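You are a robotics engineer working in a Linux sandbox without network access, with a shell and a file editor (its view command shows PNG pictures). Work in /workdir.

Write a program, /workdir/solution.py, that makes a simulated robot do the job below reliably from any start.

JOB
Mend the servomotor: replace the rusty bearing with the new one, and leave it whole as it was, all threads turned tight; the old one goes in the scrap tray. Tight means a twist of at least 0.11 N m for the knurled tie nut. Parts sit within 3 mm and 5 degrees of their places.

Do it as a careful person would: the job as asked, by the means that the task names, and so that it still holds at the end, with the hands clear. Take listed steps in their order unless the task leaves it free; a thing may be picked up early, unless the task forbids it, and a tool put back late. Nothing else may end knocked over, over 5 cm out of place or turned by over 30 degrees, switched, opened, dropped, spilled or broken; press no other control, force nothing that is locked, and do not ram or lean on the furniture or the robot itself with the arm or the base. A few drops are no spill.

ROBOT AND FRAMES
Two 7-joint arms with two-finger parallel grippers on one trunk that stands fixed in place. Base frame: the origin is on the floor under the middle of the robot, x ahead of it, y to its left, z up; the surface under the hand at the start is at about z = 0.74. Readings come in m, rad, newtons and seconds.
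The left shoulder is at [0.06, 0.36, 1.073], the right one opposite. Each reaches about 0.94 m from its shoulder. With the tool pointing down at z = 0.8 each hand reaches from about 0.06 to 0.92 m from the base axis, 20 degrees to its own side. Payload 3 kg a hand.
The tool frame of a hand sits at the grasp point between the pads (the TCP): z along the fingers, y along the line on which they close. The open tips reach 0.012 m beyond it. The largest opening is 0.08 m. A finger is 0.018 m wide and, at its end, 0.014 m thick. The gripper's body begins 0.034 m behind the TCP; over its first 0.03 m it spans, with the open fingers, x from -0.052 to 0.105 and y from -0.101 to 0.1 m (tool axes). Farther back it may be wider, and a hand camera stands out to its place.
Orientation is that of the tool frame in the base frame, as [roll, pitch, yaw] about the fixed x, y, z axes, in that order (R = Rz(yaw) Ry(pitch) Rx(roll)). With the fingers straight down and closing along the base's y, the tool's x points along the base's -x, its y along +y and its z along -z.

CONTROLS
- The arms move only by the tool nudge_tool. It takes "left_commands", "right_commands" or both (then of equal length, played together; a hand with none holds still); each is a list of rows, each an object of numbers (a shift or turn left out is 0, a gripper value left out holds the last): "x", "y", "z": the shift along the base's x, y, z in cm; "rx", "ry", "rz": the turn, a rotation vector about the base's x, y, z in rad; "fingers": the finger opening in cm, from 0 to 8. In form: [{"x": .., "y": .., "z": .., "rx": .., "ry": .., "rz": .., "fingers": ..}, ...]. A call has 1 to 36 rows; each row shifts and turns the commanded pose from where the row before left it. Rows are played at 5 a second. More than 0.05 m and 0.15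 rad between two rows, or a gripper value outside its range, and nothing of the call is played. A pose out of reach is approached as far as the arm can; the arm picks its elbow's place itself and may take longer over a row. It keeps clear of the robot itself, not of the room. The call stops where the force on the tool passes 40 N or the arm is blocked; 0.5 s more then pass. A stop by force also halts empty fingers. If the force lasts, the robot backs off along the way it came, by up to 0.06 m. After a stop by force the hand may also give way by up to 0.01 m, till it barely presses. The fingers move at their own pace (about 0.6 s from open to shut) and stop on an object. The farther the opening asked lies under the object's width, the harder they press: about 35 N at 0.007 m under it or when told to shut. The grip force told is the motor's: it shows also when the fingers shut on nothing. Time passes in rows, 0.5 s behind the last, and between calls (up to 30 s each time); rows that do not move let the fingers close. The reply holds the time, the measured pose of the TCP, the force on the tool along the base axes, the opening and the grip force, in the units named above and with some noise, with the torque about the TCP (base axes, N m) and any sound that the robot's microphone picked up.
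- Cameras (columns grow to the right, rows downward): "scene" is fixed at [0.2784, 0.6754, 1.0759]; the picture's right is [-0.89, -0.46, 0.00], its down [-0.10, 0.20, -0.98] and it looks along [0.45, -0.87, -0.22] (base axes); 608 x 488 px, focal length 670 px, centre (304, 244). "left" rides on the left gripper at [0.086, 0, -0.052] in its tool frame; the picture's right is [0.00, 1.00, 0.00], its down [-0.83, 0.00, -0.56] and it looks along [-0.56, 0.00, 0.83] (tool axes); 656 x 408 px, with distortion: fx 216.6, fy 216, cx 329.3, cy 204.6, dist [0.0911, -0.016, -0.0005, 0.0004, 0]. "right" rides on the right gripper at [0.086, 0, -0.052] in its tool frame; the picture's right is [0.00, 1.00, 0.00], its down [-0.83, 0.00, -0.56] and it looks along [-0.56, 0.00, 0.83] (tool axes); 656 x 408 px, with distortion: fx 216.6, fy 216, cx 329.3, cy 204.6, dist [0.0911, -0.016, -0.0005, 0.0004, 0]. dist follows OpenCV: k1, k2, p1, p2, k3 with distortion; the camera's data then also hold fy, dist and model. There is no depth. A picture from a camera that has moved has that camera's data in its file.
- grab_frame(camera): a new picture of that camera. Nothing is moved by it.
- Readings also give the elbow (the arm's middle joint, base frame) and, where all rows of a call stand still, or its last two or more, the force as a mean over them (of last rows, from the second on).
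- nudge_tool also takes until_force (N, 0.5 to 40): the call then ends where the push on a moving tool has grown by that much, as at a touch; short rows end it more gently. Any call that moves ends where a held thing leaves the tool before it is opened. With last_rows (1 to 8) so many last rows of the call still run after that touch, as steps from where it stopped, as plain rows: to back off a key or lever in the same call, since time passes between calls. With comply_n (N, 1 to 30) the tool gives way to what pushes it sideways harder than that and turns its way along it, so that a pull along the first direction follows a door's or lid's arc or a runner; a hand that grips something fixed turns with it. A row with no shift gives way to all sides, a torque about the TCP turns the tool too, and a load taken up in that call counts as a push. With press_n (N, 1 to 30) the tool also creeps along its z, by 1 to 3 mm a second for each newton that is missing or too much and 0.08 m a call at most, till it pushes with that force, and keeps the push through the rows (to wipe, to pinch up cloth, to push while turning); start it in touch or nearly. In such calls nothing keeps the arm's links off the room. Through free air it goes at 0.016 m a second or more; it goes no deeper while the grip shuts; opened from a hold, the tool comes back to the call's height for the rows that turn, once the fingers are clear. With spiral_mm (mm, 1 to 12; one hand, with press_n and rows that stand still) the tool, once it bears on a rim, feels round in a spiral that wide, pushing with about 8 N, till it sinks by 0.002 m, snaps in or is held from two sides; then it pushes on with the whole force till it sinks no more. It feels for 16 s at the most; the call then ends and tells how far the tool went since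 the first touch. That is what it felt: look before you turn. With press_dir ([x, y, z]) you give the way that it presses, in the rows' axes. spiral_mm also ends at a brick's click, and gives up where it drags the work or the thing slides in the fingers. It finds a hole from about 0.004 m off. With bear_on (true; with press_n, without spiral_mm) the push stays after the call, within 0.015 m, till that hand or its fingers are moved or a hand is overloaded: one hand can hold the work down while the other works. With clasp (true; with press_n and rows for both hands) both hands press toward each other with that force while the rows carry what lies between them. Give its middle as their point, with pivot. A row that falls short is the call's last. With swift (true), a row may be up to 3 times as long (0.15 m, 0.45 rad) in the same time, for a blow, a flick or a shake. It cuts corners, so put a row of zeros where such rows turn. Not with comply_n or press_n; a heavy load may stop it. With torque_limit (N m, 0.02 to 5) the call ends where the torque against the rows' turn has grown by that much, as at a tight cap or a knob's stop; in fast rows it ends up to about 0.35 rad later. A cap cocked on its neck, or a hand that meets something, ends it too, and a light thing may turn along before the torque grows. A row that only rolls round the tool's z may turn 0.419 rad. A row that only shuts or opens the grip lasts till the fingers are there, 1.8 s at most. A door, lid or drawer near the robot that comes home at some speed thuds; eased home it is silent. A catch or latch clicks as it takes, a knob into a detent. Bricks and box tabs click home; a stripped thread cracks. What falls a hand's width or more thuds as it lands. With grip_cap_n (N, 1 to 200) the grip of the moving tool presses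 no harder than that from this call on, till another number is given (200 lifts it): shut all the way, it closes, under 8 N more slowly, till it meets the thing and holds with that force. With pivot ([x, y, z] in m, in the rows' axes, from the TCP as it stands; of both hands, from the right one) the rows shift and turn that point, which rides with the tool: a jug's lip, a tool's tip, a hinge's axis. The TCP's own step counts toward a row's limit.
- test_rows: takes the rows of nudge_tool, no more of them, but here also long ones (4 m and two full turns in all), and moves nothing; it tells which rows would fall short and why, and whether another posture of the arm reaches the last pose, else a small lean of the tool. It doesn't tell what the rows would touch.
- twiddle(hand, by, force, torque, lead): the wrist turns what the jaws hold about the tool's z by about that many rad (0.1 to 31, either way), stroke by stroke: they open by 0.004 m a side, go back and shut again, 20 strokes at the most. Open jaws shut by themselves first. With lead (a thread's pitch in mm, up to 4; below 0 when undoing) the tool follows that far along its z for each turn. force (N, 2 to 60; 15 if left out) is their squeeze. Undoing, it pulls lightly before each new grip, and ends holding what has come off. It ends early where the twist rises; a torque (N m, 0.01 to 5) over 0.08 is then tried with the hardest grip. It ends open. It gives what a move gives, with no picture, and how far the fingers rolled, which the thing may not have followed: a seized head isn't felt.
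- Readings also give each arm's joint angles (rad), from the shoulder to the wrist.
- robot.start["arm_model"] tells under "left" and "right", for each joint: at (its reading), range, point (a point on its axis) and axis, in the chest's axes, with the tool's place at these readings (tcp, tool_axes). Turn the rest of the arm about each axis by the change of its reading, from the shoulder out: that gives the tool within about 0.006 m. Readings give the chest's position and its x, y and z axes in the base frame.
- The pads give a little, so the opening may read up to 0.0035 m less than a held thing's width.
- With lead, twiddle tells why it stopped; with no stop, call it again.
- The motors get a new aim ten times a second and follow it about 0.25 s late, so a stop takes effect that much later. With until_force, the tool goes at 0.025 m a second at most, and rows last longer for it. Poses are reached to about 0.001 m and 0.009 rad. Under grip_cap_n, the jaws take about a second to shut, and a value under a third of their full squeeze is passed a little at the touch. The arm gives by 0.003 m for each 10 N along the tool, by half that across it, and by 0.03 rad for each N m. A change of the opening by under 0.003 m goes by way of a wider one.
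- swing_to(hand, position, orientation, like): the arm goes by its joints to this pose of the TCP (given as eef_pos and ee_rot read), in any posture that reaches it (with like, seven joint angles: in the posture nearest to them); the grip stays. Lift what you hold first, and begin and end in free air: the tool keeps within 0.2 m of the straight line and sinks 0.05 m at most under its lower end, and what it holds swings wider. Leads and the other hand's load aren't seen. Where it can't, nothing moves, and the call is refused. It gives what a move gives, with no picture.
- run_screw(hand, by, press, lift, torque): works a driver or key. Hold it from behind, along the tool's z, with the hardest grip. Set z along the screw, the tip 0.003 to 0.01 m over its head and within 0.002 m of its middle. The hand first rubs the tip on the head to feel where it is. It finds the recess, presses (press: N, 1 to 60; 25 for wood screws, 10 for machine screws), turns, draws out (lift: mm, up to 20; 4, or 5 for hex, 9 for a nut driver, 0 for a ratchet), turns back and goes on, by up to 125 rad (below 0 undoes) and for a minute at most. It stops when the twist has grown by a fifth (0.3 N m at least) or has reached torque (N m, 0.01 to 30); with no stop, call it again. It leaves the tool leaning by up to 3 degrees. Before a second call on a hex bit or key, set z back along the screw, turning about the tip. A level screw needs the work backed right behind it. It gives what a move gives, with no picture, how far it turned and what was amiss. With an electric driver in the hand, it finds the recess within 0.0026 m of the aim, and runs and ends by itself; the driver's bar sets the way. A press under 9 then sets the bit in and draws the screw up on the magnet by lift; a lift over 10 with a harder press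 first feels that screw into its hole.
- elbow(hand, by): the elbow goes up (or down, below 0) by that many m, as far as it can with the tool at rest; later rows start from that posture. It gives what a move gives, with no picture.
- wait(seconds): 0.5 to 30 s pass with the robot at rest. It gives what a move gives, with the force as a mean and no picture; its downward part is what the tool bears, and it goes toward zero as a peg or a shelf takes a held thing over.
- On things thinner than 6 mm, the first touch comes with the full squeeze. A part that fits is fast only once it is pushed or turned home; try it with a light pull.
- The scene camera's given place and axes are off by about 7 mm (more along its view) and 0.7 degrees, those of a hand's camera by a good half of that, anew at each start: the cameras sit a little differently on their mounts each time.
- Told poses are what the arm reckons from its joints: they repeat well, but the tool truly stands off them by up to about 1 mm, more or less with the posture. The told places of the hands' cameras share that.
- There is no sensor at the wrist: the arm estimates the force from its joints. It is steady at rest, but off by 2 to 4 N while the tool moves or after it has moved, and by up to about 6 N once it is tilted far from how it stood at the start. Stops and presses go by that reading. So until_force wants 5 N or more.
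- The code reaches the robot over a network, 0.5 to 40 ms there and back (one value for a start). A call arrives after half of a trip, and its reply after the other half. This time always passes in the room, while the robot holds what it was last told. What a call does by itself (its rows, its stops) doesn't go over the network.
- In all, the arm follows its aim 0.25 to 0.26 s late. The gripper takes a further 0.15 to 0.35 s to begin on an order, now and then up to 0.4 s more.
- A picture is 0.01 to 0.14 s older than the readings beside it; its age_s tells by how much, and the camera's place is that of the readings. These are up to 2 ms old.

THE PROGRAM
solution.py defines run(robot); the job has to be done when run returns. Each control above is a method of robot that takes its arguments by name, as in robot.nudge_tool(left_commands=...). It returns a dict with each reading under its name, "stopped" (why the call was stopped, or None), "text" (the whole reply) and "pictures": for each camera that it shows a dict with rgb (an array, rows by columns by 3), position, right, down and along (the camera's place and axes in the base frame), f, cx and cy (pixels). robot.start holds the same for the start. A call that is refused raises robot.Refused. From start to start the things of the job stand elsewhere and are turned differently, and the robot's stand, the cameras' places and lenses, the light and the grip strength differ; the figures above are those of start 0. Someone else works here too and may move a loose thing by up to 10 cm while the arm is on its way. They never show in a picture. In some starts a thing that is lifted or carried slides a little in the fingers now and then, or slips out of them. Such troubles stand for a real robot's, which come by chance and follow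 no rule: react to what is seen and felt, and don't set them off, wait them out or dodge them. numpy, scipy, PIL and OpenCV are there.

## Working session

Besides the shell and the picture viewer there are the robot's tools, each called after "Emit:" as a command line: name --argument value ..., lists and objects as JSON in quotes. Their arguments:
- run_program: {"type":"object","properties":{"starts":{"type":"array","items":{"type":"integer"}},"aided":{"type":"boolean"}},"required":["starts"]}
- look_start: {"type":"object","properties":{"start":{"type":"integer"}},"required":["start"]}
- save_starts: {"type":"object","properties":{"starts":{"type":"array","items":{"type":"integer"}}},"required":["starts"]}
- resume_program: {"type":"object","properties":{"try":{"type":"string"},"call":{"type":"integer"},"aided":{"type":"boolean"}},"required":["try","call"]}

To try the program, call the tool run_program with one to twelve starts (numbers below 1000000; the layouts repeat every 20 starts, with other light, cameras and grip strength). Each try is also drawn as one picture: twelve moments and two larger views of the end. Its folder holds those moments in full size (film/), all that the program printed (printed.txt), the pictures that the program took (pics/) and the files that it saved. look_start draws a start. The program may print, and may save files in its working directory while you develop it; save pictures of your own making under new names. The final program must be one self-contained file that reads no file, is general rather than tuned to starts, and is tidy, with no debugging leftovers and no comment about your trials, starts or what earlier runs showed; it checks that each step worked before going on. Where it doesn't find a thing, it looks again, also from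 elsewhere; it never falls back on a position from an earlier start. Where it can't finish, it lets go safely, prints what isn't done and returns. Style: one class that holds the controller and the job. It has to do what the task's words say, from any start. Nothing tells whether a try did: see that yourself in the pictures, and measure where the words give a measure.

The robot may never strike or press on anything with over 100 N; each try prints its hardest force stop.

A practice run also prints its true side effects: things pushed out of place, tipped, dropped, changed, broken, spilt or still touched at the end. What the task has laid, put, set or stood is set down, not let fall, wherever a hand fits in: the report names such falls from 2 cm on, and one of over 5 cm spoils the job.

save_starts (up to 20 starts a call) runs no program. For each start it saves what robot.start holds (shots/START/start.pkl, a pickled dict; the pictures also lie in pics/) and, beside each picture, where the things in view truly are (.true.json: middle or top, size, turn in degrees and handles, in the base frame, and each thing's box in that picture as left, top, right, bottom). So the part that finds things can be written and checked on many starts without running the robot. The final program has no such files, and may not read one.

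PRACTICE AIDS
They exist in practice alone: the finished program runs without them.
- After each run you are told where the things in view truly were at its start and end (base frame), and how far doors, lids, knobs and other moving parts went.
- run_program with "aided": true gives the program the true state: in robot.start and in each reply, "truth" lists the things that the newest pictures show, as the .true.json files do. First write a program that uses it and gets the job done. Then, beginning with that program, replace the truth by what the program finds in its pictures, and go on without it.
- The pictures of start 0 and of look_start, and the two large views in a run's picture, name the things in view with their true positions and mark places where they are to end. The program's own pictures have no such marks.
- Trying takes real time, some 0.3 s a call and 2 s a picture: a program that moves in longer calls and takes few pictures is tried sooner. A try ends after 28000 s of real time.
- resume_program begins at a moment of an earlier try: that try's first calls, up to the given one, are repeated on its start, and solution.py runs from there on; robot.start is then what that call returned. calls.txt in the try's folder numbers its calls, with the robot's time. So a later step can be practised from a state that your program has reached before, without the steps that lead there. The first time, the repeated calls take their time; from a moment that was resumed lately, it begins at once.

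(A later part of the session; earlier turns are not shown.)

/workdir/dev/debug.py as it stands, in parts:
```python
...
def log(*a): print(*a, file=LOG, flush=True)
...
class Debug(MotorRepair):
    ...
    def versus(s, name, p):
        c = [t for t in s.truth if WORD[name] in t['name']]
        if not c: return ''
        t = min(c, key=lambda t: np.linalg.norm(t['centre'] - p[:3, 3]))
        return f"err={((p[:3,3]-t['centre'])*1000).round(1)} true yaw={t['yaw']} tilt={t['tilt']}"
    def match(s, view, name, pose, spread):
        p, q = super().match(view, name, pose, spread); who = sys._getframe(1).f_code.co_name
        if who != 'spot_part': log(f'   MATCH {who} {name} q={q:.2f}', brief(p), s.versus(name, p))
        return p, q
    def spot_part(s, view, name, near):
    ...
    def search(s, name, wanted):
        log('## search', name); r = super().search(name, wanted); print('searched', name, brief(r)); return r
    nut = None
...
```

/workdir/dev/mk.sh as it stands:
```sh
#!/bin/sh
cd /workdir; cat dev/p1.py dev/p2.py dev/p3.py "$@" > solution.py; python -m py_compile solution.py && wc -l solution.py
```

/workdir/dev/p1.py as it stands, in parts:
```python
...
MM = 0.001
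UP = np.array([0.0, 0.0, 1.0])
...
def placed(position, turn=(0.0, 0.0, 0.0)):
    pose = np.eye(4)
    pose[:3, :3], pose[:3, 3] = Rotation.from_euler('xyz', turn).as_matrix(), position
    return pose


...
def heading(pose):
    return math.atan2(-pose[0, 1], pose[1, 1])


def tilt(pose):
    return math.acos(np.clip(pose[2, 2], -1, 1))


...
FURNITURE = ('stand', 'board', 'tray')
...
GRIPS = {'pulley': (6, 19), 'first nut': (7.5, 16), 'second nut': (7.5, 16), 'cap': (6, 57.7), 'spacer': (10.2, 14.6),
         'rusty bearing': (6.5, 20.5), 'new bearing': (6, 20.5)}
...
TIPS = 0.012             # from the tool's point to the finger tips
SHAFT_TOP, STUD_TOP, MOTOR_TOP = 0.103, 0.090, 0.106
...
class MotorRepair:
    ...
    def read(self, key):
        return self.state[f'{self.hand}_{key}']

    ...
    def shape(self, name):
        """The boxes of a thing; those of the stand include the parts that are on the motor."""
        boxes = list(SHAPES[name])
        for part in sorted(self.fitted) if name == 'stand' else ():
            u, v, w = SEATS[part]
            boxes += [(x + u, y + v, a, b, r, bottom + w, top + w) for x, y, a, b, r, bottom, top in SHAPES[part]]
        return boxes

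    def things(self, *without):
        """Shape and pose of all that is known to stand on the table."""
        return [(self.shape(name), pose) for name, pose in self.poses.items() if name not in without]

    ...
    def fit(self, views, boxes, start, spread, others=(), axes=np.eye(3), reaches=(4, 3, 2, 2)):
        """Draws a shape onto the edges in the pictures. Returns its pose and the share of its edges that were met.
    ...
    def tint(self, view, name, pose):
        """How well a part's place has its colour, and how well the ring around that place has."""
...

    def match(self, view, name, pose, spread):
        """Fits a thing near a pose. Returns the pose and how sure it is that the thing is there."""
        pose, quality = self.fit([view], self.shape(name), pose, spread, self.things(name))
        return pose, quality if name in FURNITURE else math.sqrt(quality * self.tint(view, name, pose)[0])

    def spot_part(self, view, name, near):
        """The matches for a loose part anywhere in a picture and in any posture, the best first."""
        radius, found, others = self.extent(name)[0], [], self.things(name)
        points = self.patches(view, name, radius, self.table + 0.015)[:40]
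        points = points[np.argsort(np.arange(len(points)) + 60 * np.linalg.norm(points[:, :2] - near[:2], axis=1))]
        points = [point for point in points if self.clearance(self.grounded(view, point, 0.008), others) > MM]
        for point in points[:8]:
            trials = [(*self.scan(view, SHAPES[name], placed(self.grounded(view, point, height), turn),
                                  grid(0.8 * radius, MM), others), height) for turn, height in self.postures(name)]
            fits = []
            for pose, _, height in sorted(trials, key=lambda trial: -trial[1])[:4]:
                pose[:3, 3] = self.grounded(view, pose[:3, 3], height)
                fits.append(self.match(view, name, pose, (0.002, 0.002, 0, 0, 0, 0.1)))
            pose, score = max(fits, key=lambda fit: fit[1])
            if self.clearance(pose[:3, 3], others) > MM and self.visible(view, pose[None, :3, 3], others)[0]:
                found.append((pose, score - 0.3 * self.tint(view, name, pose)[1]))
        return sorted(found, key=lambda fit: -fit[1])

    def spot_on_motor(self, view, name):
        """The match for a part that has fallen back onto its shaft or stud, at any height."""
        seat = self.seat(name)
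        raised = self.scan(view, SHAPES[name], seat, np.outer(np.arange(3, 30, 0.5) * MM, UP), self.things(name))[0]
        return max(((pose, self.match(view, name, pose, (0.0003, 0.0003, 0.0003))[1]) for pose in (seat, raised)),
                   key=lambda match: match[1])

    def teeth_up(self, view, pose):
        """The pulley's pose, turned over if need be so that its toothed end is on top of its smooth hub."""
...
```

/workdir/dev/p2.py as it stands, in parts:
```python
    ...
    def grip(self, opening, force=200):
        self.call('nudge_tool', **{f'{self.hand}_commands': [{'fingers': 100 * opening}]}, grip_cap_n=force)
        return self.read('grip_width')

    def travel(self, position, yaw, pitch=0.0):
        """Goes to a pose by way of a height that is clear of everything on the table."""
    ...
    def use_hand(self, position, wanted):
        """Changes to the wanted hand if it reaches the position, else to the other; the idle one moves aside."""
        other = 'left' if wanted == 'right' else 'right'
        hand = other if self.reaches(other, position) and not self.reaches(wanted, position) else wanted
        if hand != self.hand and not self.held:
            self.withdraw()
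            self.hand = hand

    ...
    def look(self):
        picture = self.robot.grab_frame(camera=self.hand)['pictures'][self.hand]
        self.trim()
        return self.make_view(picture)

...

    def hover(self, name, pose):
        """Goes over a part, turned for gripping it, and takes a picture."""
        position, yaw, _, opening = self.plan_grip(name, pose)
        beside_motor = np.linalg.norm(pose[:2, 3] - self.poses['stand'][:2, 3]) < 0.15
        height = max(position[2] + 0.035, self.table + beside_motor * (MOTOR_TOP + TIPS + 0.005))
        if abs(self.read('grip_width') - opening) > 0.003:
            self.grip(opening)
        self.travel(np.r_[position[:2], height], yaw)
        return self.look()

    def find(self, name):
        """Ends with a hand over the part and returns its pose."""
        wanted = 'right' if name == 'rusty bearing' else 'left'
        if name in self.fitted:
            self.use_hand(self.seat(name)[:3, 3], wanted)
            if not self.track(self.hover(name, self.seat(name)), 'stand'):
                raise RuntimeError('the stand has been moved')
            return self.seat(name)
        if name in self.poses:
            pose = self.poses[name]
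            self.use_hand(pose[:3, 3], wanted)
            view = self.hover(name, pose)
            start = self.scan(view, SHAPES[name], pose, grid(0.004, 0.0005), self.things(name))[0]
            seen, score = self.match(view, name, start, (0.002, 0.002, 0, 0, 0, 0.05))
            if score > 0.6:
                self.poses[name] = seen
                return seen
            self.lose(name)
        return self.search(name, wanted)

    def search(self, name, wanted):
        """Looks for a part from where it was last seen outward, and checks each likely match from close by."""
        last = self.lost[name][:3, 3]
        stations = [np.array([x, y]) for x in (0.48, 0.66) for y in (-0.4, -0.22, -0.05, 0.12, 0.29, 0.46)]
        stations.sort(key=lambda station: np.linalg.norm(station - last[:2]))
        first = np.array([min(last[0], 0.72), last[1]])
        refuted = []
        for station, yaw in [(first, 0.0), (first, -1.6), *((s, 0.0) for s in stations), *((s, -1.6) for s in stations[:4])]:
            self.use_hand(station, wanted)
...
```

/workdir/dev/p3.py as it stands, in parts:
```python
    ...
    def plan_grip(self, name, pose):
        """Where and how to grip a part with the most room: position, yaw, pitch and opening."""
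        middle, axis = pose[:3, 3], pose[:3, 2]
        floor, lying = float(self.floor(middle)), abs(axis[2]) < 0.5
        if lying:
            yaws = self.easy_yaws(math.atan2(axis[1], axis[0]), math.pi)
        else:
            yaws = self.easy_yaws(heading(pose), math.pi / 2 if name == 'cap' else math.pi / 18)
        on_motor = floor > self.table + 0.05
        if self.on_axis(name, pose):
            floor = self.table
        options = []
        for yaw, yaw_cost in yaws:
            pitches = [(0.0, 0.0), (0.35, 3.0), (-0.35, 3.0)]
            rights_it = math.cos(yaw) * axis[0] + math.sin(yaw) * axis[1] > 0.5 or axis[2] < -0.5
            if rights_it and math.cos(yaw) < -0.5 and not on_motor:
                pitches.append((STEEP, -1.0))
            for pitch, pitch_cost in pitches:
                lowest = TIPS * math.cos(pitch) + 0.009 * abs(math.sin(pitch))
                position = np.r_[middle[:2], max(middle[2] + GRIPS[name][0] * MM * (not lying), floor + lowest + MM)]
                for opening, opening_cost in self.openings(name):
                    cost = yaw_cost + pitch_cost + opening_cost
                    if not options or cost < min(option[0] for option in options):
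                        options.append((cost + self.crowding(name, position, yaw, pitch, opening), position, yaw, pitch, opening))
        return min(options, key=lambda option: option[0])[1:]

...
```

View /workdir/pics/ly.png

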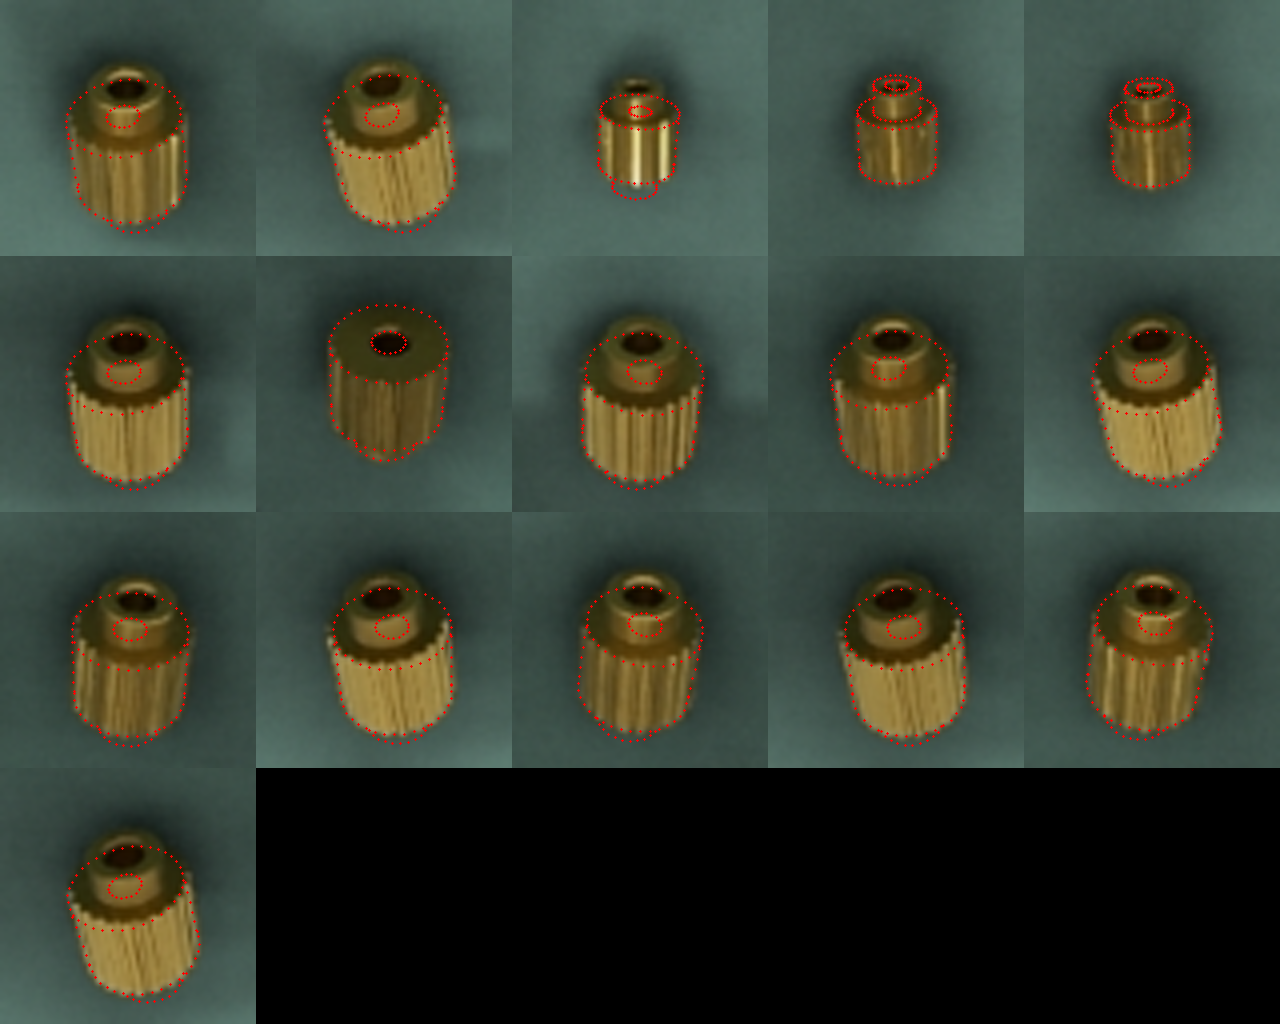

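```bash
cd /workdir && python - <<'E'
import re
def sub(f,a,b,n=1):
    t=open(f).read(); assert t.count(a)>=1,(f,a); 
    if n==1: assert t.count(a)==1,(f,a,t.count(a))
    open(f,'w').write(t.replace(a,b))
p1,p2,p3='dev/p1.py','dev/p2.py','dev/p3.py'
sub(p1,'''    def match(self, view, name, pose, spread):
        """Fits a thing near a pose. Returns the pose and how sure it is that the thing is there."""
        pose, quality = self.fit([view], self.shape(name), pose, spread, self.things(name))
        return pose, quality if name in FURNITURE else math.sqrt(quality * self.tint(view, name, pose)[0])
''','''    def match(self, views, name, pose, spread):
        """Fits a thing near a pose. Returns the pose and how sure it is that the thing is there."""
        pose, quality = self.fit(views, self.shape(name), pose, spread, self.things(name))
        if name in FURNITURE:
            return pose, quality
        return pose, math.sqrt(quality * max(self.tint(view, name, pose)[0] for view in views))
''')
for f in (p1,p2,p3):
    t=open(f).read(); open(f,'w').write(t.replace('self.match(view,','self.match([view],'))
t=open(p2).read()
i=t.index('    def hover('); j=t.index('    def find(')
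t=t[:i]+'''    def hover(self, name, pose, across=False):
        """Goes over a part, turned for gripping it or across that, and takes a picture."""
        position, yaw, _, opening = self.plan_grip(name, pose)
        if across:
            yaw += math.copysign(math.pi / 2, -1.0 * self.side - yaw)
        beside_motor = np.linalg.norm(pose[:2, 3] - self.poses['stand'][:2, 3]) < 0.16
        height = max(position[2] + 0.035, self.table + beside_motor * (MOTOR_TOP + TIPS + 0.005))
        if abs(self.read('grip_width') - opening) > 0.003:
            self.grip(opening)
        self.travel(np.r_[position[:2], height], yaw)
        return self.look()

'''+t[j:]
i=t.index('    def search(')
t=t[:i]+'''    def examine(self, name, pose):
        """Looks at a likely match from two sides close by. Returns the pose that suits both pictures, or None."""
        views, guesses, near = [], [pose], pose[:3, 3]
        for across, least in ((True, 0.4), (False, 0.56)):
            views.append(self.hover(name, pose, across))
            guesses += [guess for guess, _ in self.spot_part(views[-1], name, near) + [self.spot_on_motor(views[-1], name)]
                        if np.linalg.norm(guess[:2, 3] - near[:2]) < 0.02]
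            spread = (0.002, 0.002, 0, 0, 0, 0.1) if across else (0.002, 0.002, 0.002, 0.1, 0.1, 0.1)
            pose, score = max((self.match(views, name, guess, spread) for guess in guesses), key=lambda match: match[1])
            if score < least:
                return None
        if name == 'pulley':
            return self.teeth_up(views[0], pose)
        if name == 'cap':
            quarters = round((heading(self.lost[name]) - heading(pose)) / (math.pi / 2))
            return pose @ placed((0, 0, 0), (0, 0, quarters * math.pi / 2))
        return pose

    def search(self, name, wanted):
        """Looks for a part from where it was last seen outward, and checks each likely match from close by."""
        last = self.lost[name][:3, 3]
        stations = [np.array([x, y]) for x in (0.48, 0.66) for y in (-0.4, -0.22, -0.05, 0.12, 0.29, 0.46)]
        stations.sort(key=lambda station: np.linalg.norm(station - last[:2]))
        first = np.array([min(last[0], 0.72), last[1]])
        refuted = []
        for station, yaw in [(first, 0.0), (first, -1.6), *((s, 0.0) for s in stations), *((s, -1.6) for s in stations[:4])]:
            self.use_hand(station, wanted)
            self.travel(np.r_[station, self.table + 0.17], self.side * yaw)
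            self.grip(0.08)
            view = self.look()
            matches = self.spot_part(view, name, last)[:2] + [self.spot_on_motor(view, name)]
            for guess, score in sorted(matches, key=lambda match: -match[1]):
                if score > 0.55 and guess[0, 3] < 0.8 and all(np.linalg.norm(guess[:2, 3] - p) > 0.01 for p in refuted):
                    self.use_hand(guess[:3, 3], wanted)
                    pose = self.examine(name, guess)
                    if pose is not None:
                        self.poses[name] = pose
                        del self.lost[name]
                        return pose
                    refuted.append(guess[:2, 3])
        raise RuntimeError(f'the {name} is nowhere to be seen')
'''
open(p2,'w').write(t)
sub(p3,'''                position = np.r_[middle[:2], max(middle[2] + GRIPS[name][0] * MM * (not lying), floor + lowest + MM)]
''','''                position = middle + (0.0045 * axis if lying else GRIPS[name][0] * MM * UP)
                position[2] = max(position[2], floor + lowest + MM)
''')
sub('dev/debug.py','''    def match(s, view, name, pose, spread):
        p, q = super().match(view, name, pose, spread); who = sys._getframe(1).f_code.co_name
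        if who != 'spot_part': log(''','''    def match(s, view, name, pose, spread):
        p, q = super().match(view, name, pose, spread); who = sys._getframe(1).f_code.co_name
        if who == '<genexpr>': who = sys._getframe(2).f_code.co_name
        if who != 'spot_part' and (who != 'spot_on_motor' or q > .4): log(''')
sub('dev/debug.py','''def brief(p): return f'{(p[:3,3]*1000).round(1)} h={math.degrees(heading(p)):.0f} t={math.degrees(tilt(p)):.0f}\'''','''np.set_printoptions(suppress=True)
def brief(p): return f'{(p[:3,3]*1000).round(1)} h={math.degrees(math.atan2(p[1,2],p[0,2])-math.pi/2 if abs(p[2,2])<.5 else heading(p)):.0f} t={math.degrees(tilt(p)):.0f}\'''')
sub('dev/debug.py','''print('searched', name, brief(r)); return r''','''log('## FOUND', name, brief(r), s.versus(name, r)); return r''')
E
grep -n "slipped\|left the tool" runs/019_start2/log.txt runs/018_start3/log.txt | cut -c1-200
cat > dev/drops.py <<'E'


import random
class Dropper(Debug):
    """Practice only: lets the held part fall at a random row of a carry."""
    chance = 0.45; drops = 0; armed = False; most = 6
    def take_hold(s, name, pose):
        super().take_hold(name, pose)
        if not hasattr(s, 'rng'): s.rng = random.Random(int(s.robot.start['pictures']['scene']['rgb'].sum()) + SEED)
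        s.armed = s.drops < s.most and s.rng.random() < s.chance * (0.3 if s.last == name else 1)
        s.fuse = s.rng.randint(2, 13); s.last = name
    last = None
    def call(s, control, **k):
        key = f'{s.hand}_commands'
        if s.armed and s.held and control == 'nudge_tool' and len(k) == 1:
            rows = k[key]; moving = [r for r in rows if 'x' in r]
            if s.fuse < len(moving):
                rows = [dict(r) for r in rows[:s.fuse + 3]]; rows[max(0, s.fuse - 1)]['fingers'] = min(8, 100 * s.read('grip_width') + 1.0)
                s.armed = False; s.drops += 1; log('## DROP', s.held, s.fuse)
                s.robot.nudge_tool(**{key: rows})
                return super().call(control, **{key: [{'fingers': 0}]})
            s.fuse -= len(moving)
        super().call(control, **k)

SEED = 1
def run(robot):
    import builtins
    real = builtins.print
    def quiet(*a, **k):
        if 'file' in k or not str(a[0]).startswith(('slid', 'beyond')) and 'slipped' not in str(a[0]): real(*a, **k)
    globals()['print'] = quiet
    job = Dropper(robot)
    try: job.run()
    except Exception: print(traceback.format_exc()[-900:])
    print('t', job.state['time'], 'looks', job.n, 'drops', job.drops)
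E
dev/mk.sh dev/debug.py dev/drops.py
```

```text
runs/019_start2/log.txt:127:bring  t=182.1 p=[562.1 307.2 884.7] e=[0. 0. 0.] yaw=-11 pitch=0 F=[2.7, 1.4, -1.6] w=0.0 g=33.4 q7=-0.096 stopped in row 9 (left hand): the held thing left the tool; the 
runs/019_start2/log.txt:128:## TROUBLE the first nut slipped out of the fingers
runs/019_start2/log.txt:392:lay_on_mat  t=469.3 p=[453.5  42.8 926.1] e=[0. 0. 0.] yaw=-165 pitch=-8 F=[1.2, 2.1, -2.1] w=0.0 g=31.6 q7=-2.299 stopped in row 10 (left hand): the held thing left the to
runs/019_start2/log.txt:393:## TROUBLE the first nut slipped out of the fingers
runs/019_start2/log.txt:795:lay_on_mat  t=832.3 p=[427.8   5.6 927.2] e=[0. 0. 0.] yaw=-100 pitch=22 F=[1.2, 1.2, -0.6] w=0.0 g=31.4 q7=-1.042 stopped in row 11 (left hand): the held thing left the to
runs/019_start2/log.txt:796:## TROUBLE the first nut slipped out of the fingers
runs/018_start3/log.txt:237:## TROUBLE the cap slipped out of the fingers
runs/018_start3/log.txt:379:bring  t=446.2 p=[631.8 142.3 887.6] e=[0. 0. 0.] yaw=-3 pitch=-0 F=[-0.1, -3.3, 1.6] w=0.0 g=20.6 q7=0.346 stopped in row 4 (left hand): the held thing left the tool; the 
runs/018_start3/log.txt:380:## TROUBLE the cap slipped out of the fingers
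1211 solution.py
```

Emit:
run_program --starts '[12,13,14,15,16,17,18,19,2,3]' --aided true

```text
start 12: the program ran to its end; ended at 888 s after 538 calls; force stops 0; side effects: none; picture: runs/020_start12/film.png
truly, at the start (base frame, m): motor service stand middle [0.616, -0.015, 0.785], turned -104.0 degrees; new bearing middle [0.616, 0.207, 0.758], turned -70.0 degrees; motor front cap middle [0.616, -0.015, 0.813], turned -104.0 degrees; knurled tie nut middle [0.644, 0.002, 0.831], turned -104.0 degrees; knurled tie nut middle [0.587, -0.032, 0.831], turned -104.0 degrees; belt pulley middle [0.616, -0.015, 0.837], turned -104.0 degrees; scrap tray top [0.676, -0.264, 0.744], turned -67.0 degrees; scrap tray middle [0.676, -0.264, 0.752], turned -67.0 degrees; motor parts board middle [0.649, 0.293, 0.75], turned -70.0 degrees; blue shop towel middle [0.619, 0.532, 0.756], its own corners [[0.639, 0.519, 0.741], [0.676, 0.584, 0.756], [0.671, 0.575, 0.763], [0.545, 0.446, 0.741]], 27% lying open
truly, at the end (base frame, m): motor service stand middle [0.616, -0.015, 0.785], turned -104.0 degrees; motor rotor middle [0.616, -0.015, 0.801], turned -104.0 degrees; motor front cap middle [0.615, -0.015, 0.813], turned -104.0 degrees; knurled tie nut middle [0.644, 0.002, 0.831], turned 178.0 degrees; knurled tie nut middle [0.587, -0.032, 0.831], turned 171.0 degrees; belt pulley middle [0.616, -0.015, 0.837], turned -69.0 degrees; rusty bearing middle [0.676, -0.263, 0.747], turned -107.0 degrees; scrap tray top [0.676, -0.262, 0.744], turned -67.0 degrees; blue shop towel middle [0.619, 0.532, 0.756], its own corners [[0.639, 0.519, 0.741], [0.676, 0.584, 0.756], [0.671, 0.575, 0.763], [0.545, 0.446, 0.741]], 27% lying open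; motor parts board middle [0.648, 0.295, 0.75], turned -71.0 degrees; scrap tray middle [0.676, -0.262, 0.752], turned -67.0 degrees
The servomotor is mended.
t 887.6 looks 61 drops 5

start 13: the program ran to its end; ended at 773 s after 481 calls; force stops 0; side effects: none; picture: runs/020_start13/film.png
truly, at the start (base frame, m): motor service stand middle [0.572, -0.114, 0.785], turned -58.0 degrees; new bearing middle [0.649, 0.115, 0.758], turned -85.0 degrees; motor front cap middle [0.572, -0.114, 0.813], turned -58.0 degrees; knurled tie nut middle [0.579, -0.081, 0.831], turned -58.0 degrees; knurled tie nut middle [0.564, -0.146, 0.831], turned -58.0 degrees; belt pulley middle [0.572, -0.114, 0.837], turned -58.0 degrees; scrap tray top [0.787, -0.112, 0.744], turned 175.0 degrees; motor parts board middle [0.703, 0.19, 0.75], turned -85.0 degrees; blue shop towel middle [0.669, 0.432, 0.756], its own corners [[0.689, 0.419, 0.741], [0.726, 0.484, 0.756], [0.721, 0.475, 0.763], [0.595, 0.346, 0.741]], 27% lying open; scrap tray middle [0.787, -0.112, 0.752], turned 175.0 degrees
truly, at the end (base frame, m): motor service stand middle [0.571, -0.113, 0.785], turned -59.0 degrees; motor rotor middle [0.571, -0.113, 0.801], turned -59.0 degrees; motor front cap middle [0.571, -0.113, 0.813], turned -59.0 degrees; knurled tie nut middle [0.579, -0.081, 0.831], turned -76.0 degrees; knurled tie nut middle [0.563, -0.146, 0.831], turned -102.0 degrees; belt pulley middle [0.571, -0.113, 0.837], turned -34.0 degrees; rusty bearing middle [0.788, -0.112, 0.747], turned -44.0 degrees; scrap tray top [0.788, -0.112, 0.744], turned 175.0 degrees; blue shop towel middle [0.669, 0.432, 0.756], its own corners [[0.689, 0.419, 0.741], [0.726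, 0.484, 0.756], [0.721, 0.475, 0.763], [0.595, 0.346, 0.741]], 27% lying open; motor parts board middle [0.703, 0.19, 0.75], turned -85.0 degrees
The servomotor is mended.
t 773.0 looks 52 drops 3

start 14: the program ran to its end; ended at 867 s after 532 calls; force stops 0; side effects: none; picture: runs/020_start14/film.png
truly, at the start (base frame, m): motor service stand middle [0.578, 0.083, 0.785], turned -113.0 degrees; new bearing middle [0.62, 0.239, 0.758], turned -79.0 degrees; motor front cap middle [0.578, 0.083, 0.813], turned -113.0 degrees; knurled tie nut middle [0.609, 0.095, 0.831], turned -113.0 degrees; knurled tie nut middle [0.547, 0.07, 0.831], turned -113.0 degrees; belt pulley middle [0.578, 0.083, 0.837], turned -113.0 degrees; scrap tray top [0.665, -0.211, 0.744], turned -69.0 degrees; scrap tray middle [0.665, -0.211, 0.752], turned -69.0 degrees; motor parts board middle [0.666, 0.319, 0.75], turned -79.0 degrees
truly, at the end (base frame, m): motor service stand middle [0.578, 0.083, 0.785], turned -113.0 degrees; motor front cap middle [0.729, 0.285, 0.76], turned -79.0 degrees; belt pulley middle [0.643, 0.279, 0.758], turned -90.0 degrees; rusty bearing middle [0.664, -0.208, 0.747], turned -113.0 degrees; scrap tray top [0.665, -0.209, 0.744], turned -69.0 degrees; motor parts board middle [0.666, 0.319, 0.75], turned -79.0 degrees; blue shop towel middle [0.619, 0.582, 0.756], its own corners [[0.639, 0.569, 0.741], [0.676, 0.634, 0.756], [0.671, 0.625, 0.763], [0.545, 0.496, 0.741]], 27% lying open; scrap tray middle [0.665, -0.209, 0.752], turned -69.0 degrees
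the new bearing is nowhere to be seen at 543 s
the new bearing is nowhere to be seen at 651 s
the new bearing is nowhere to be seen at 761 s
the left hand does not reach that far at 813 s
the left hand does not reach that far at 863 s
Not done: put on the new bearing; put on the spacer; put on the cap; screw on the first nut; screw on the second nut; put on the pulley
t 867.1 looks 114 drops 2

start 15: the program ran to its end; ended at 939 s after 587 calls; force stops 0; side effects: mr worn was dropped, not set down; picture: runs/020_start15/film.png
truly, at the start (base frame, m): motor service stand middle [0.655, -0.021, 0.785], turned -77.0 degrees; new bearing middle [0.597, 0.243, 0.758], turned -87.0 degrees; motor front cap middle [0.655, -0.021, 0.813], turned -77.0 degrees; knurled tie nut middle [0.673, 0.007, 0.831], turned -77.0 degrees; knurled tie nut middle [0.637, -0.049, 0.831], turned -77.0 degrees; belt pulley middle [0.655, -0.021, 0.837], turned -77.0 degrees; scrap tray top [0.653, -0.202, 0.744], turned -87.0 degrees; scrap tray middle [0.653, -0.202, 0.752], turned -87.0 degrees; motor parts board middle [0.653, 0.317, 0.75], turned -87.0 degrees
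truly, at the end (base frame, m): motor service stand middle [0.655, -0.021, 0.785], turned -78.0 degrees; motor rotor middle [0.655, -0.021, 0.801], turned -78.0 degrees; motor front cap middle [0.655, -0.021, 0.813], turned -78.0 degrees; knurled tie nut middle [0.673, 0.007, 0.831], turned 44.0 degrees; knurled tie nut middle [0.637, -0.049, 0.831], turned -145.0 degrees; belt pulley middle [0.655, -0.021, 0.837], turned -62.0 degrees; rusty bearing middle [0.65, -0.203, 0.747], turned -76.0 degrees; scrap tray top [0.653, -0.202, 0.744], turned -87.0 degrees; motor parts board middle [0.653, 0.317, 0.75], turned -87.0 degrees; scrap tray middle [0.653, -0.202, 0.752], turned -87.0 degrees
The servomotor is mended.
t 939.4 looks 69 drops 6

start 16: the program ran to its end; ended at 1033 s after 648 calls; force stops 0; side effects: none; picture: runs/020_start16/film.png
truly, at the start (base frame, m): motor service stand middle [0.617, -0.052, 0.785], turned -94.0 degrees; new bearing middle [0.522, 0.118, 0.758], turned -97.0 degrees; motor front cap middle [0.617, -0.052, 0.813], turned -94.0 degrees; knurled tie nut middle [0.642, -0.03, 0.831], turned -94.0 degrees; knurled tie nut middle [0.592, -0.074, 0.831], turned -94.0 degrees; belt pulley middle [0.617, -0.052, 0.837], turned -94.0 degrees; scrap tray top [0.671, -0.227, 0.744], turned -172.0 degrees; motor parts board middle [0.591, 0.18, 0.75], turned -97.0 degrees; scrap tray middle [0.671, -0.227, 0.752], turned -172.0 degrees; blue shop towel middle [0.569, 0.432, 0.756], its own corners [[0.589, 0.419, 0.741], [0.626, 0.484, 0.756], [0.621, 0.475, 0.763], [0.495, 0.346, 0.741]], 27% lying open; servomotor leaflet middle [0.859, -0.068, 0.873], turned -91.0 degrees
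truly, at the end (base frame, m): motor service stand middle [0.618, -0.053, 0.785], turned -94.0 degrees; motor rotor middle [0.618, -0.053, 0.801], turned -94.0 degrees; motor front cap middle [0.618, -0.053, 0.813], turned -94.0 degrees; knurled tie nut middle [0.643, -0.031, 0.831], turned -177.0 degrees; knurled tie nut middle [0.592, -0.074, 0.831], turned 77.0 degrees; belt pulley middle [0.618, -0.053, 0.837], turned -88.0 degrees; rusty bearing middle [0.671, -0.227, 0.747], turned -62.0 degrees; scrap tray top [0.672, -0.227, 0.744], turned -172.0 degrees; blue shop towel middle [0.569, 0.432, 0.756], its own corners [[0.589, 0.419, 0.741], [0.626, 0.484, 0.756], [0.621, 0.475, 0.763], [0.495, 0.346, 0.741]], 27% lying open; motor parts board middle [0.591, 0.18, 0.75], turned -97.0 degrees; scrap tray middle [0.672, -0.227, 0.752], turned -172.0 degrees
The servomotor is mended.
t 1033.0 looks 79 drops 6

start 17: the program ran to its end; ended at 650 s after 414 calls; force stops 2, the hardest at 40 N; side effects: none; picture: runs/020_start17/film.png
truly, at the start (base frame, m): motor service stand middle [0.537, 0.103, 0.785], turned -74.0 degrees; new bearing middle [0.568, 0.27, 0.758], turned -84.0 degrees; motor front cap middle [0.537, 0.103, 0.813], turned -74.0 degrees; knurled tie nut middle [0.553, 0.132, 0.831], turned -74.0 degrees; knurled tie nut middle [0.52, 0.074, 0.831], turned -74.0 degrees; belt pulley middle [0.537, 0.103, 0.837], turned -74.0 degrees; scrap tray top [0.624, -0.182, 0.744], turned -108.0 degrees; scrap tray middle [0.624, -0.182, 0.752], turned -108.0 degrees; motor parts board middle [0.62, 0.346, 0.75], turned -84.0 degrees; blue shop towel middle [0.568, 0.582, 0.756], its own corners [[0.589, 0.57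, 0.741], [0.626, 0.635, 0.756], [0.621, 0.625, 0.763], [0.495, 0.496, 0.741]], 27% lying open
truly, at the end (base frame, m): motor service stand middle [0.537, 0.103, 0.785], turned -74.0 degrees; motor rotor middle [0.537, 0.103, 0.801], turned -74.0 degrees; new bearing middle [0.537, 0.103, 0.809], turned -74.0 degrees; preload spacer middle [0.482, -0.151, 0.748], turned -83.0 degrees; motor front cap middle [0.42, -0.051, 0.751], turned -90.0 degrees; knurled tie nut middle [0.675, 0.29, 0.758], turned -146.0 degrees; knurled tie nut middle [0.59, 0.378, 0.758], turned -140.0 degrees; belt pulley middle [0.593, 0.309, 0.758], turned -94.0 degrees; rusty bearing middle [0.625, -0.183, 0.747], turned -77.0 degrees; scrap tray top [0.625, -0.183, 0.744], turned -108.0 degrees; motor parts board middle [0.62, 0.346, 0.75], turned -84.0 degrees; blue shop towel middle [0.568, 0.582, 0.756], its own corners [[0.589, 0.57, 0.741], [0.626, 0.635, 0.756], [0.621, 0.625, 0.763], [0.495, 0.496, 0.741]], 27% lying open; scrap tray middle [0.625, -0.183, 0.752], turned -108.0 degrees
the left hand was stopped on its way at 392 s
the fingers met something beside the spacer at 483 s
the fingers met something beside the spacer at 493 s
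something is in the way of the spacer at 537 s
something is in the way of the spacer at 582 s
something is in the way of the spacer at 633 s
Not done: put on the spacer; put on the cap; screw on the first nut; screw on the second nut; put on the pulley
t 649.9 looks 60 drops 3

start 18: the program ran to its end; ended at 954 s after 612 calls; force stops 0; side effects: none; picture: runs/020_start18/film.png
truly, at the start (base frame, m): motor service stand middle [0.54, -0.081, 0.785], turned -151.0 degrees; new bearing middle [0.51, 0.199, 0.758], turned -112.0 degrees; motor front cap middle [0.54, -0.081, 0.813], turned -151.0 degrees; knurled tie nut middle [0.572, -0.09, 0.831], turned -151.0 degrees; knurled tie nut middle [0.508, -0.072, 0.831], turned -151.0 degrees; belt pulley middle [0.54, -0.081, 0.837], turned -151.0 degrees; scrap tray top [0.624, -0.309, 0.744], turned -95.0 degrees; motor parts board middle [0.591, 0.242, 0.75], turned -112.0 degrees; scrap tray middle [0.624, -0.309, 0.752], turned -95.0 degrees; servomotor leaflet middle [0.875, -0.053, 0.873], turned -85.0 degrees; blue shop towel middle [0.568, 0.482, 0.756], its own corners [[0.589, 0.47, 0.741], [0.626, 0.535, 0.756], [0.621, 0.525, 0.763], [0.495, 0.396, 0.741]], 27% lying open
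truly, at the end (base frame, m): motor service stand middle [0.54, -0.081, 0.785], turned -151.0 degrees; motor rotor middle [0.539, -0.081, 0.801], turned -151.0 degrees; motor front cap middle [0.54, -0.081, 0.813], turned -151.0 degrees; knurled tie nut middle [0.632, 0.263, 0.758], turned -180.0 degrees; knurled tie nut middle [0.508, -0.072, 0.831], turned -132.0 degrees; belt pulley middle [0.548, 0.231, 0.758], turned -166.0 degrees; rusty bearing middle [0.624, -0.308, 0.747], turned -146.0 degrees; scrap tray top [0.624, -0.309, 0.744], turned -95.0 degrees; blue shop towel middle [0.568, 0.482, 0.756], its own corners [[0.589, 0.47, 0.741], [0.626, 0.535, 0.756], [0.621, 0.525, 0.763], [0.495, 0.396, 0.741]], 27% lying open; scrap tray middle [0.624, -0.309, 0.752], turned -95.0 degrees; motor parts board middle [0.591, 0.242, 0.75], turned -112.0 degrees
the left hand does not reach that far at 872 s
the left hand does not reach that far at 894 s
the left hand does not reach that far at 917 s
the left hand does not reach that far at 939 s
Not done: screw on the second nut; put on the pulley
t 954.4 looks 82 drops 6

start 19: the program ran to its end; ended at 849 s after 534 calls; force stops 0; side effects: none; picture: runs/020_start19/film.png
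truly, at the start (base frame, m): motor service stand middle [0.487, 0.087, 0.785], turned -63.0 degrees; new bearing middle [0.55, 0.262, 0.758], turned -86.0 degrees; motor front cap middle [0.487, 0.087, 0.813], turned -63.0 degrees; knurled tie nut middle [0.497, 0.119, 0.831], turned -63.0 degrees; knurled tie nut middle [0.476, 0.056, 0.831], turned -63.0 degrees; belt pulley middle [0.487, 0.087, 0.837], turned -63.0 degrees; scrap tray top [0.603, -0.209, 0.744], turned -67.0 degrees; scrap tray middle [0.603, -0.209, 0.752], turned -67.0 degrees; motor parts board middle [0.605, 0.336, 0.75], turned -86.0 degrees; blue shop towel middle [0.568, 0.582, 0.756], its own corners [[0.589, 0.57, 0.741], [0.626, 0.635, 0.756], [0.621, 0.625, 0.763], [0.495, 0.496, 0.741]], 27% lying open; servomotor leaflet middle [0.875, 0.075, 0.873], turned -101.0 degrees
truly, at the end (base frame, m): motor service stand middle [0.487, 0.087, 0.785], turned -63.0 degrees; motor rotor middle [0.487, 0.087, 0.801], turned -63.0 degrees; new bearing middle [0.595, 0.217, 0.748], turned -50.0 degrees; preload spacer middle [0.515, 0.332, 0.752], turned -85.0 degrees; motor front cap middle [0.663, 0.295, 0.76], turned -87.0 degrees; knurled tie nut middle [0.633, 0.373, 0.758], turned -134.0 degrees; knurled tie nut middle [0.579, 0.369, 0.758], turned -124.0 degrees; belt pulley middle [0.579, 0.3, 0.758], turned -96.0 degrees; rusty bearing middle [0.603, -0.209, 0.747], turned -67.0 degrees; scrap tray top [0.603, -0.209, 0.744], turned -67.0 degrees; motor parts board middle [0.605, 0.336, 0.75], turned -86.0 degrees; scrap tray middle [0.603, -0.209, 0.752], turned -67.0 degrees
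the new bearing is nowhere to be seen at 591 s
the new bearing is nowhere to be seen at 718 s
the new bearing is nowhere to be seen at 844 s
Not done: put on the new bearing; put on the spacer; put on the cap; screw on the first nut; screw on the second nut; put on the pulley
t 848.9 looks 106 drops 3

start 2: the program ran to its end; ended at 1175 s after 614 calls; force stops 0; side effects: none; picture: runs/020_start2/film.png
truly, at the start (base frame, m): motor service stand middle [0.636, -0.041, 0.785], turned -136.0 degrees; new bearing middle [0.527, 0.201, 0.758], turned -91.0 degrees; motor front cap middle [0.636, -0.041, 0.813], turned -136.0 degrees; knurled tie nut middle [0.669, -0.041, 0.831], turned -136.0 degrees; knurled tie nut middle [0.602, -0.04, 0.831], turned -136.0 degrees; belt pulley middle [0.636, -0.041, 0.837], turned -136.0 degrees; scrap tray top [0.628, -0.241, 0.744], turned -127.0 degrees; scrap tray middle [0.628, -0.241, 0.752], turned -127.0 degrees; motor parts board middle [0.587, 0.271, 0.75], turned -91.0 degrees
truly, at the end (base frame, m): motor service stand middle [0.636, -0.041, 0.785], turned -137.0 degrees; motor rotor middle [0.635, -0.041, 0.801], turned -137.0 degrees; new bearing middle [0.635, -0.041, 0.809], turned -106.0 degrees; preload spacer middle [0.635, -0.041, 0.816], turned -142.0 degrees; motor front cap middle [0.7, 0.047, 0.76], turned 48.0 degrees; knurled tie nut middle [0.687, 0.074, 0.749], turned -69.0 degrees; knurled tie nut middle [0.563, 0.305, 0.758], turned 166.0 degrees; belt pulley middle [0.559, 0.231, 0.758], turned -131.0 degrees; rusty bearing middle [0.627, -0.242, 0.747], turned -147.0 degrees; scrap tray top [0.628, -0.243, 0.744], turned -126.0 degrees; motor parts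 board middle [0.587, 0.271, 0.75], turned -91.0 degrees; scrap tray middle [0.628, -0.243, 0.752], turned -126.0 degrees
the cap is nowhere to be seen at 650 s
the cap is nowhere to be seen at 833 s
the cap is nowhere to be seen at 992 s
the cap is nowhere to be seen at 1167 s
Not done: put on the cap; screw on the first nut; screw on the second nut; put on the pulley
t 1175.3 looks 125 drops 4

start 3: the program ran to its end; ended at 930 s after 582 calls; force stops 0; side effects: none; picture: runs/020_start3/film.png
truly, at the start (base frame, m): motor service stand middle [0.528, -0.06, 0.785], turned -71.0 degrees; new bearing middle [0.548, 0.21, 0.758], turned -100.0 degrees; motor front cap middle [0.528, -0.06, 0.813], turned -71.0 degrees; knurled tie nut middle [0.543, -0.03, 0.831], turned -71.0 degrees; knurled tie nut middle [0.514, -0.09, 0.831], turned -71.0 degrees; belt pulley middle [0.528, -0.06, 0.837], turned -71.0 degrees; scrap tray top [0.596, -0.253, 0.744], turned -127.0 degrees; motor parts board middle [0.62, 0.268, 0.75], turned -100.0 degrees; scrap tray middle [0.596, -0.253, 0.752], turned -127.0 degrees; servomotor leaflet middle [0.884, 0.036, 0.873], turned -87.0 degrees
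truly, at the end (base frame, m): motor service stand middle [0.528, -0.06, 0.785], turned -71.0 degrees; motor rotor middle [0.528, -0.06, 0.801], turned -71.0 degrees; motor front cap middle [0.528, -0.06, 0.813], turned -71.0 degrees; knurled tie nut middle [0.543, -0.03, 0.831], turned -123.0 degrees; knurled tie nut middle [0.514, -0.09, 0.831], turned -79.0 degrees; belt pulley middle [0.528, -0.06, 0.837], turned -66.0 degrees; rusty bearing middle [0.596, -0.254, 0.747], turned -80.0 degrees; scrap tray top [0.596, -0.254, 0.744], turned -127.0 degrees; scrap tray middle [0.596, -0.254, 0.752], turned -127.0 degrees; motor parts board middle [0.62, 0.268, 0.75], turned -100.0 degrees
The servomotor is mended.
t 930.3 looks 68 drops 4
```

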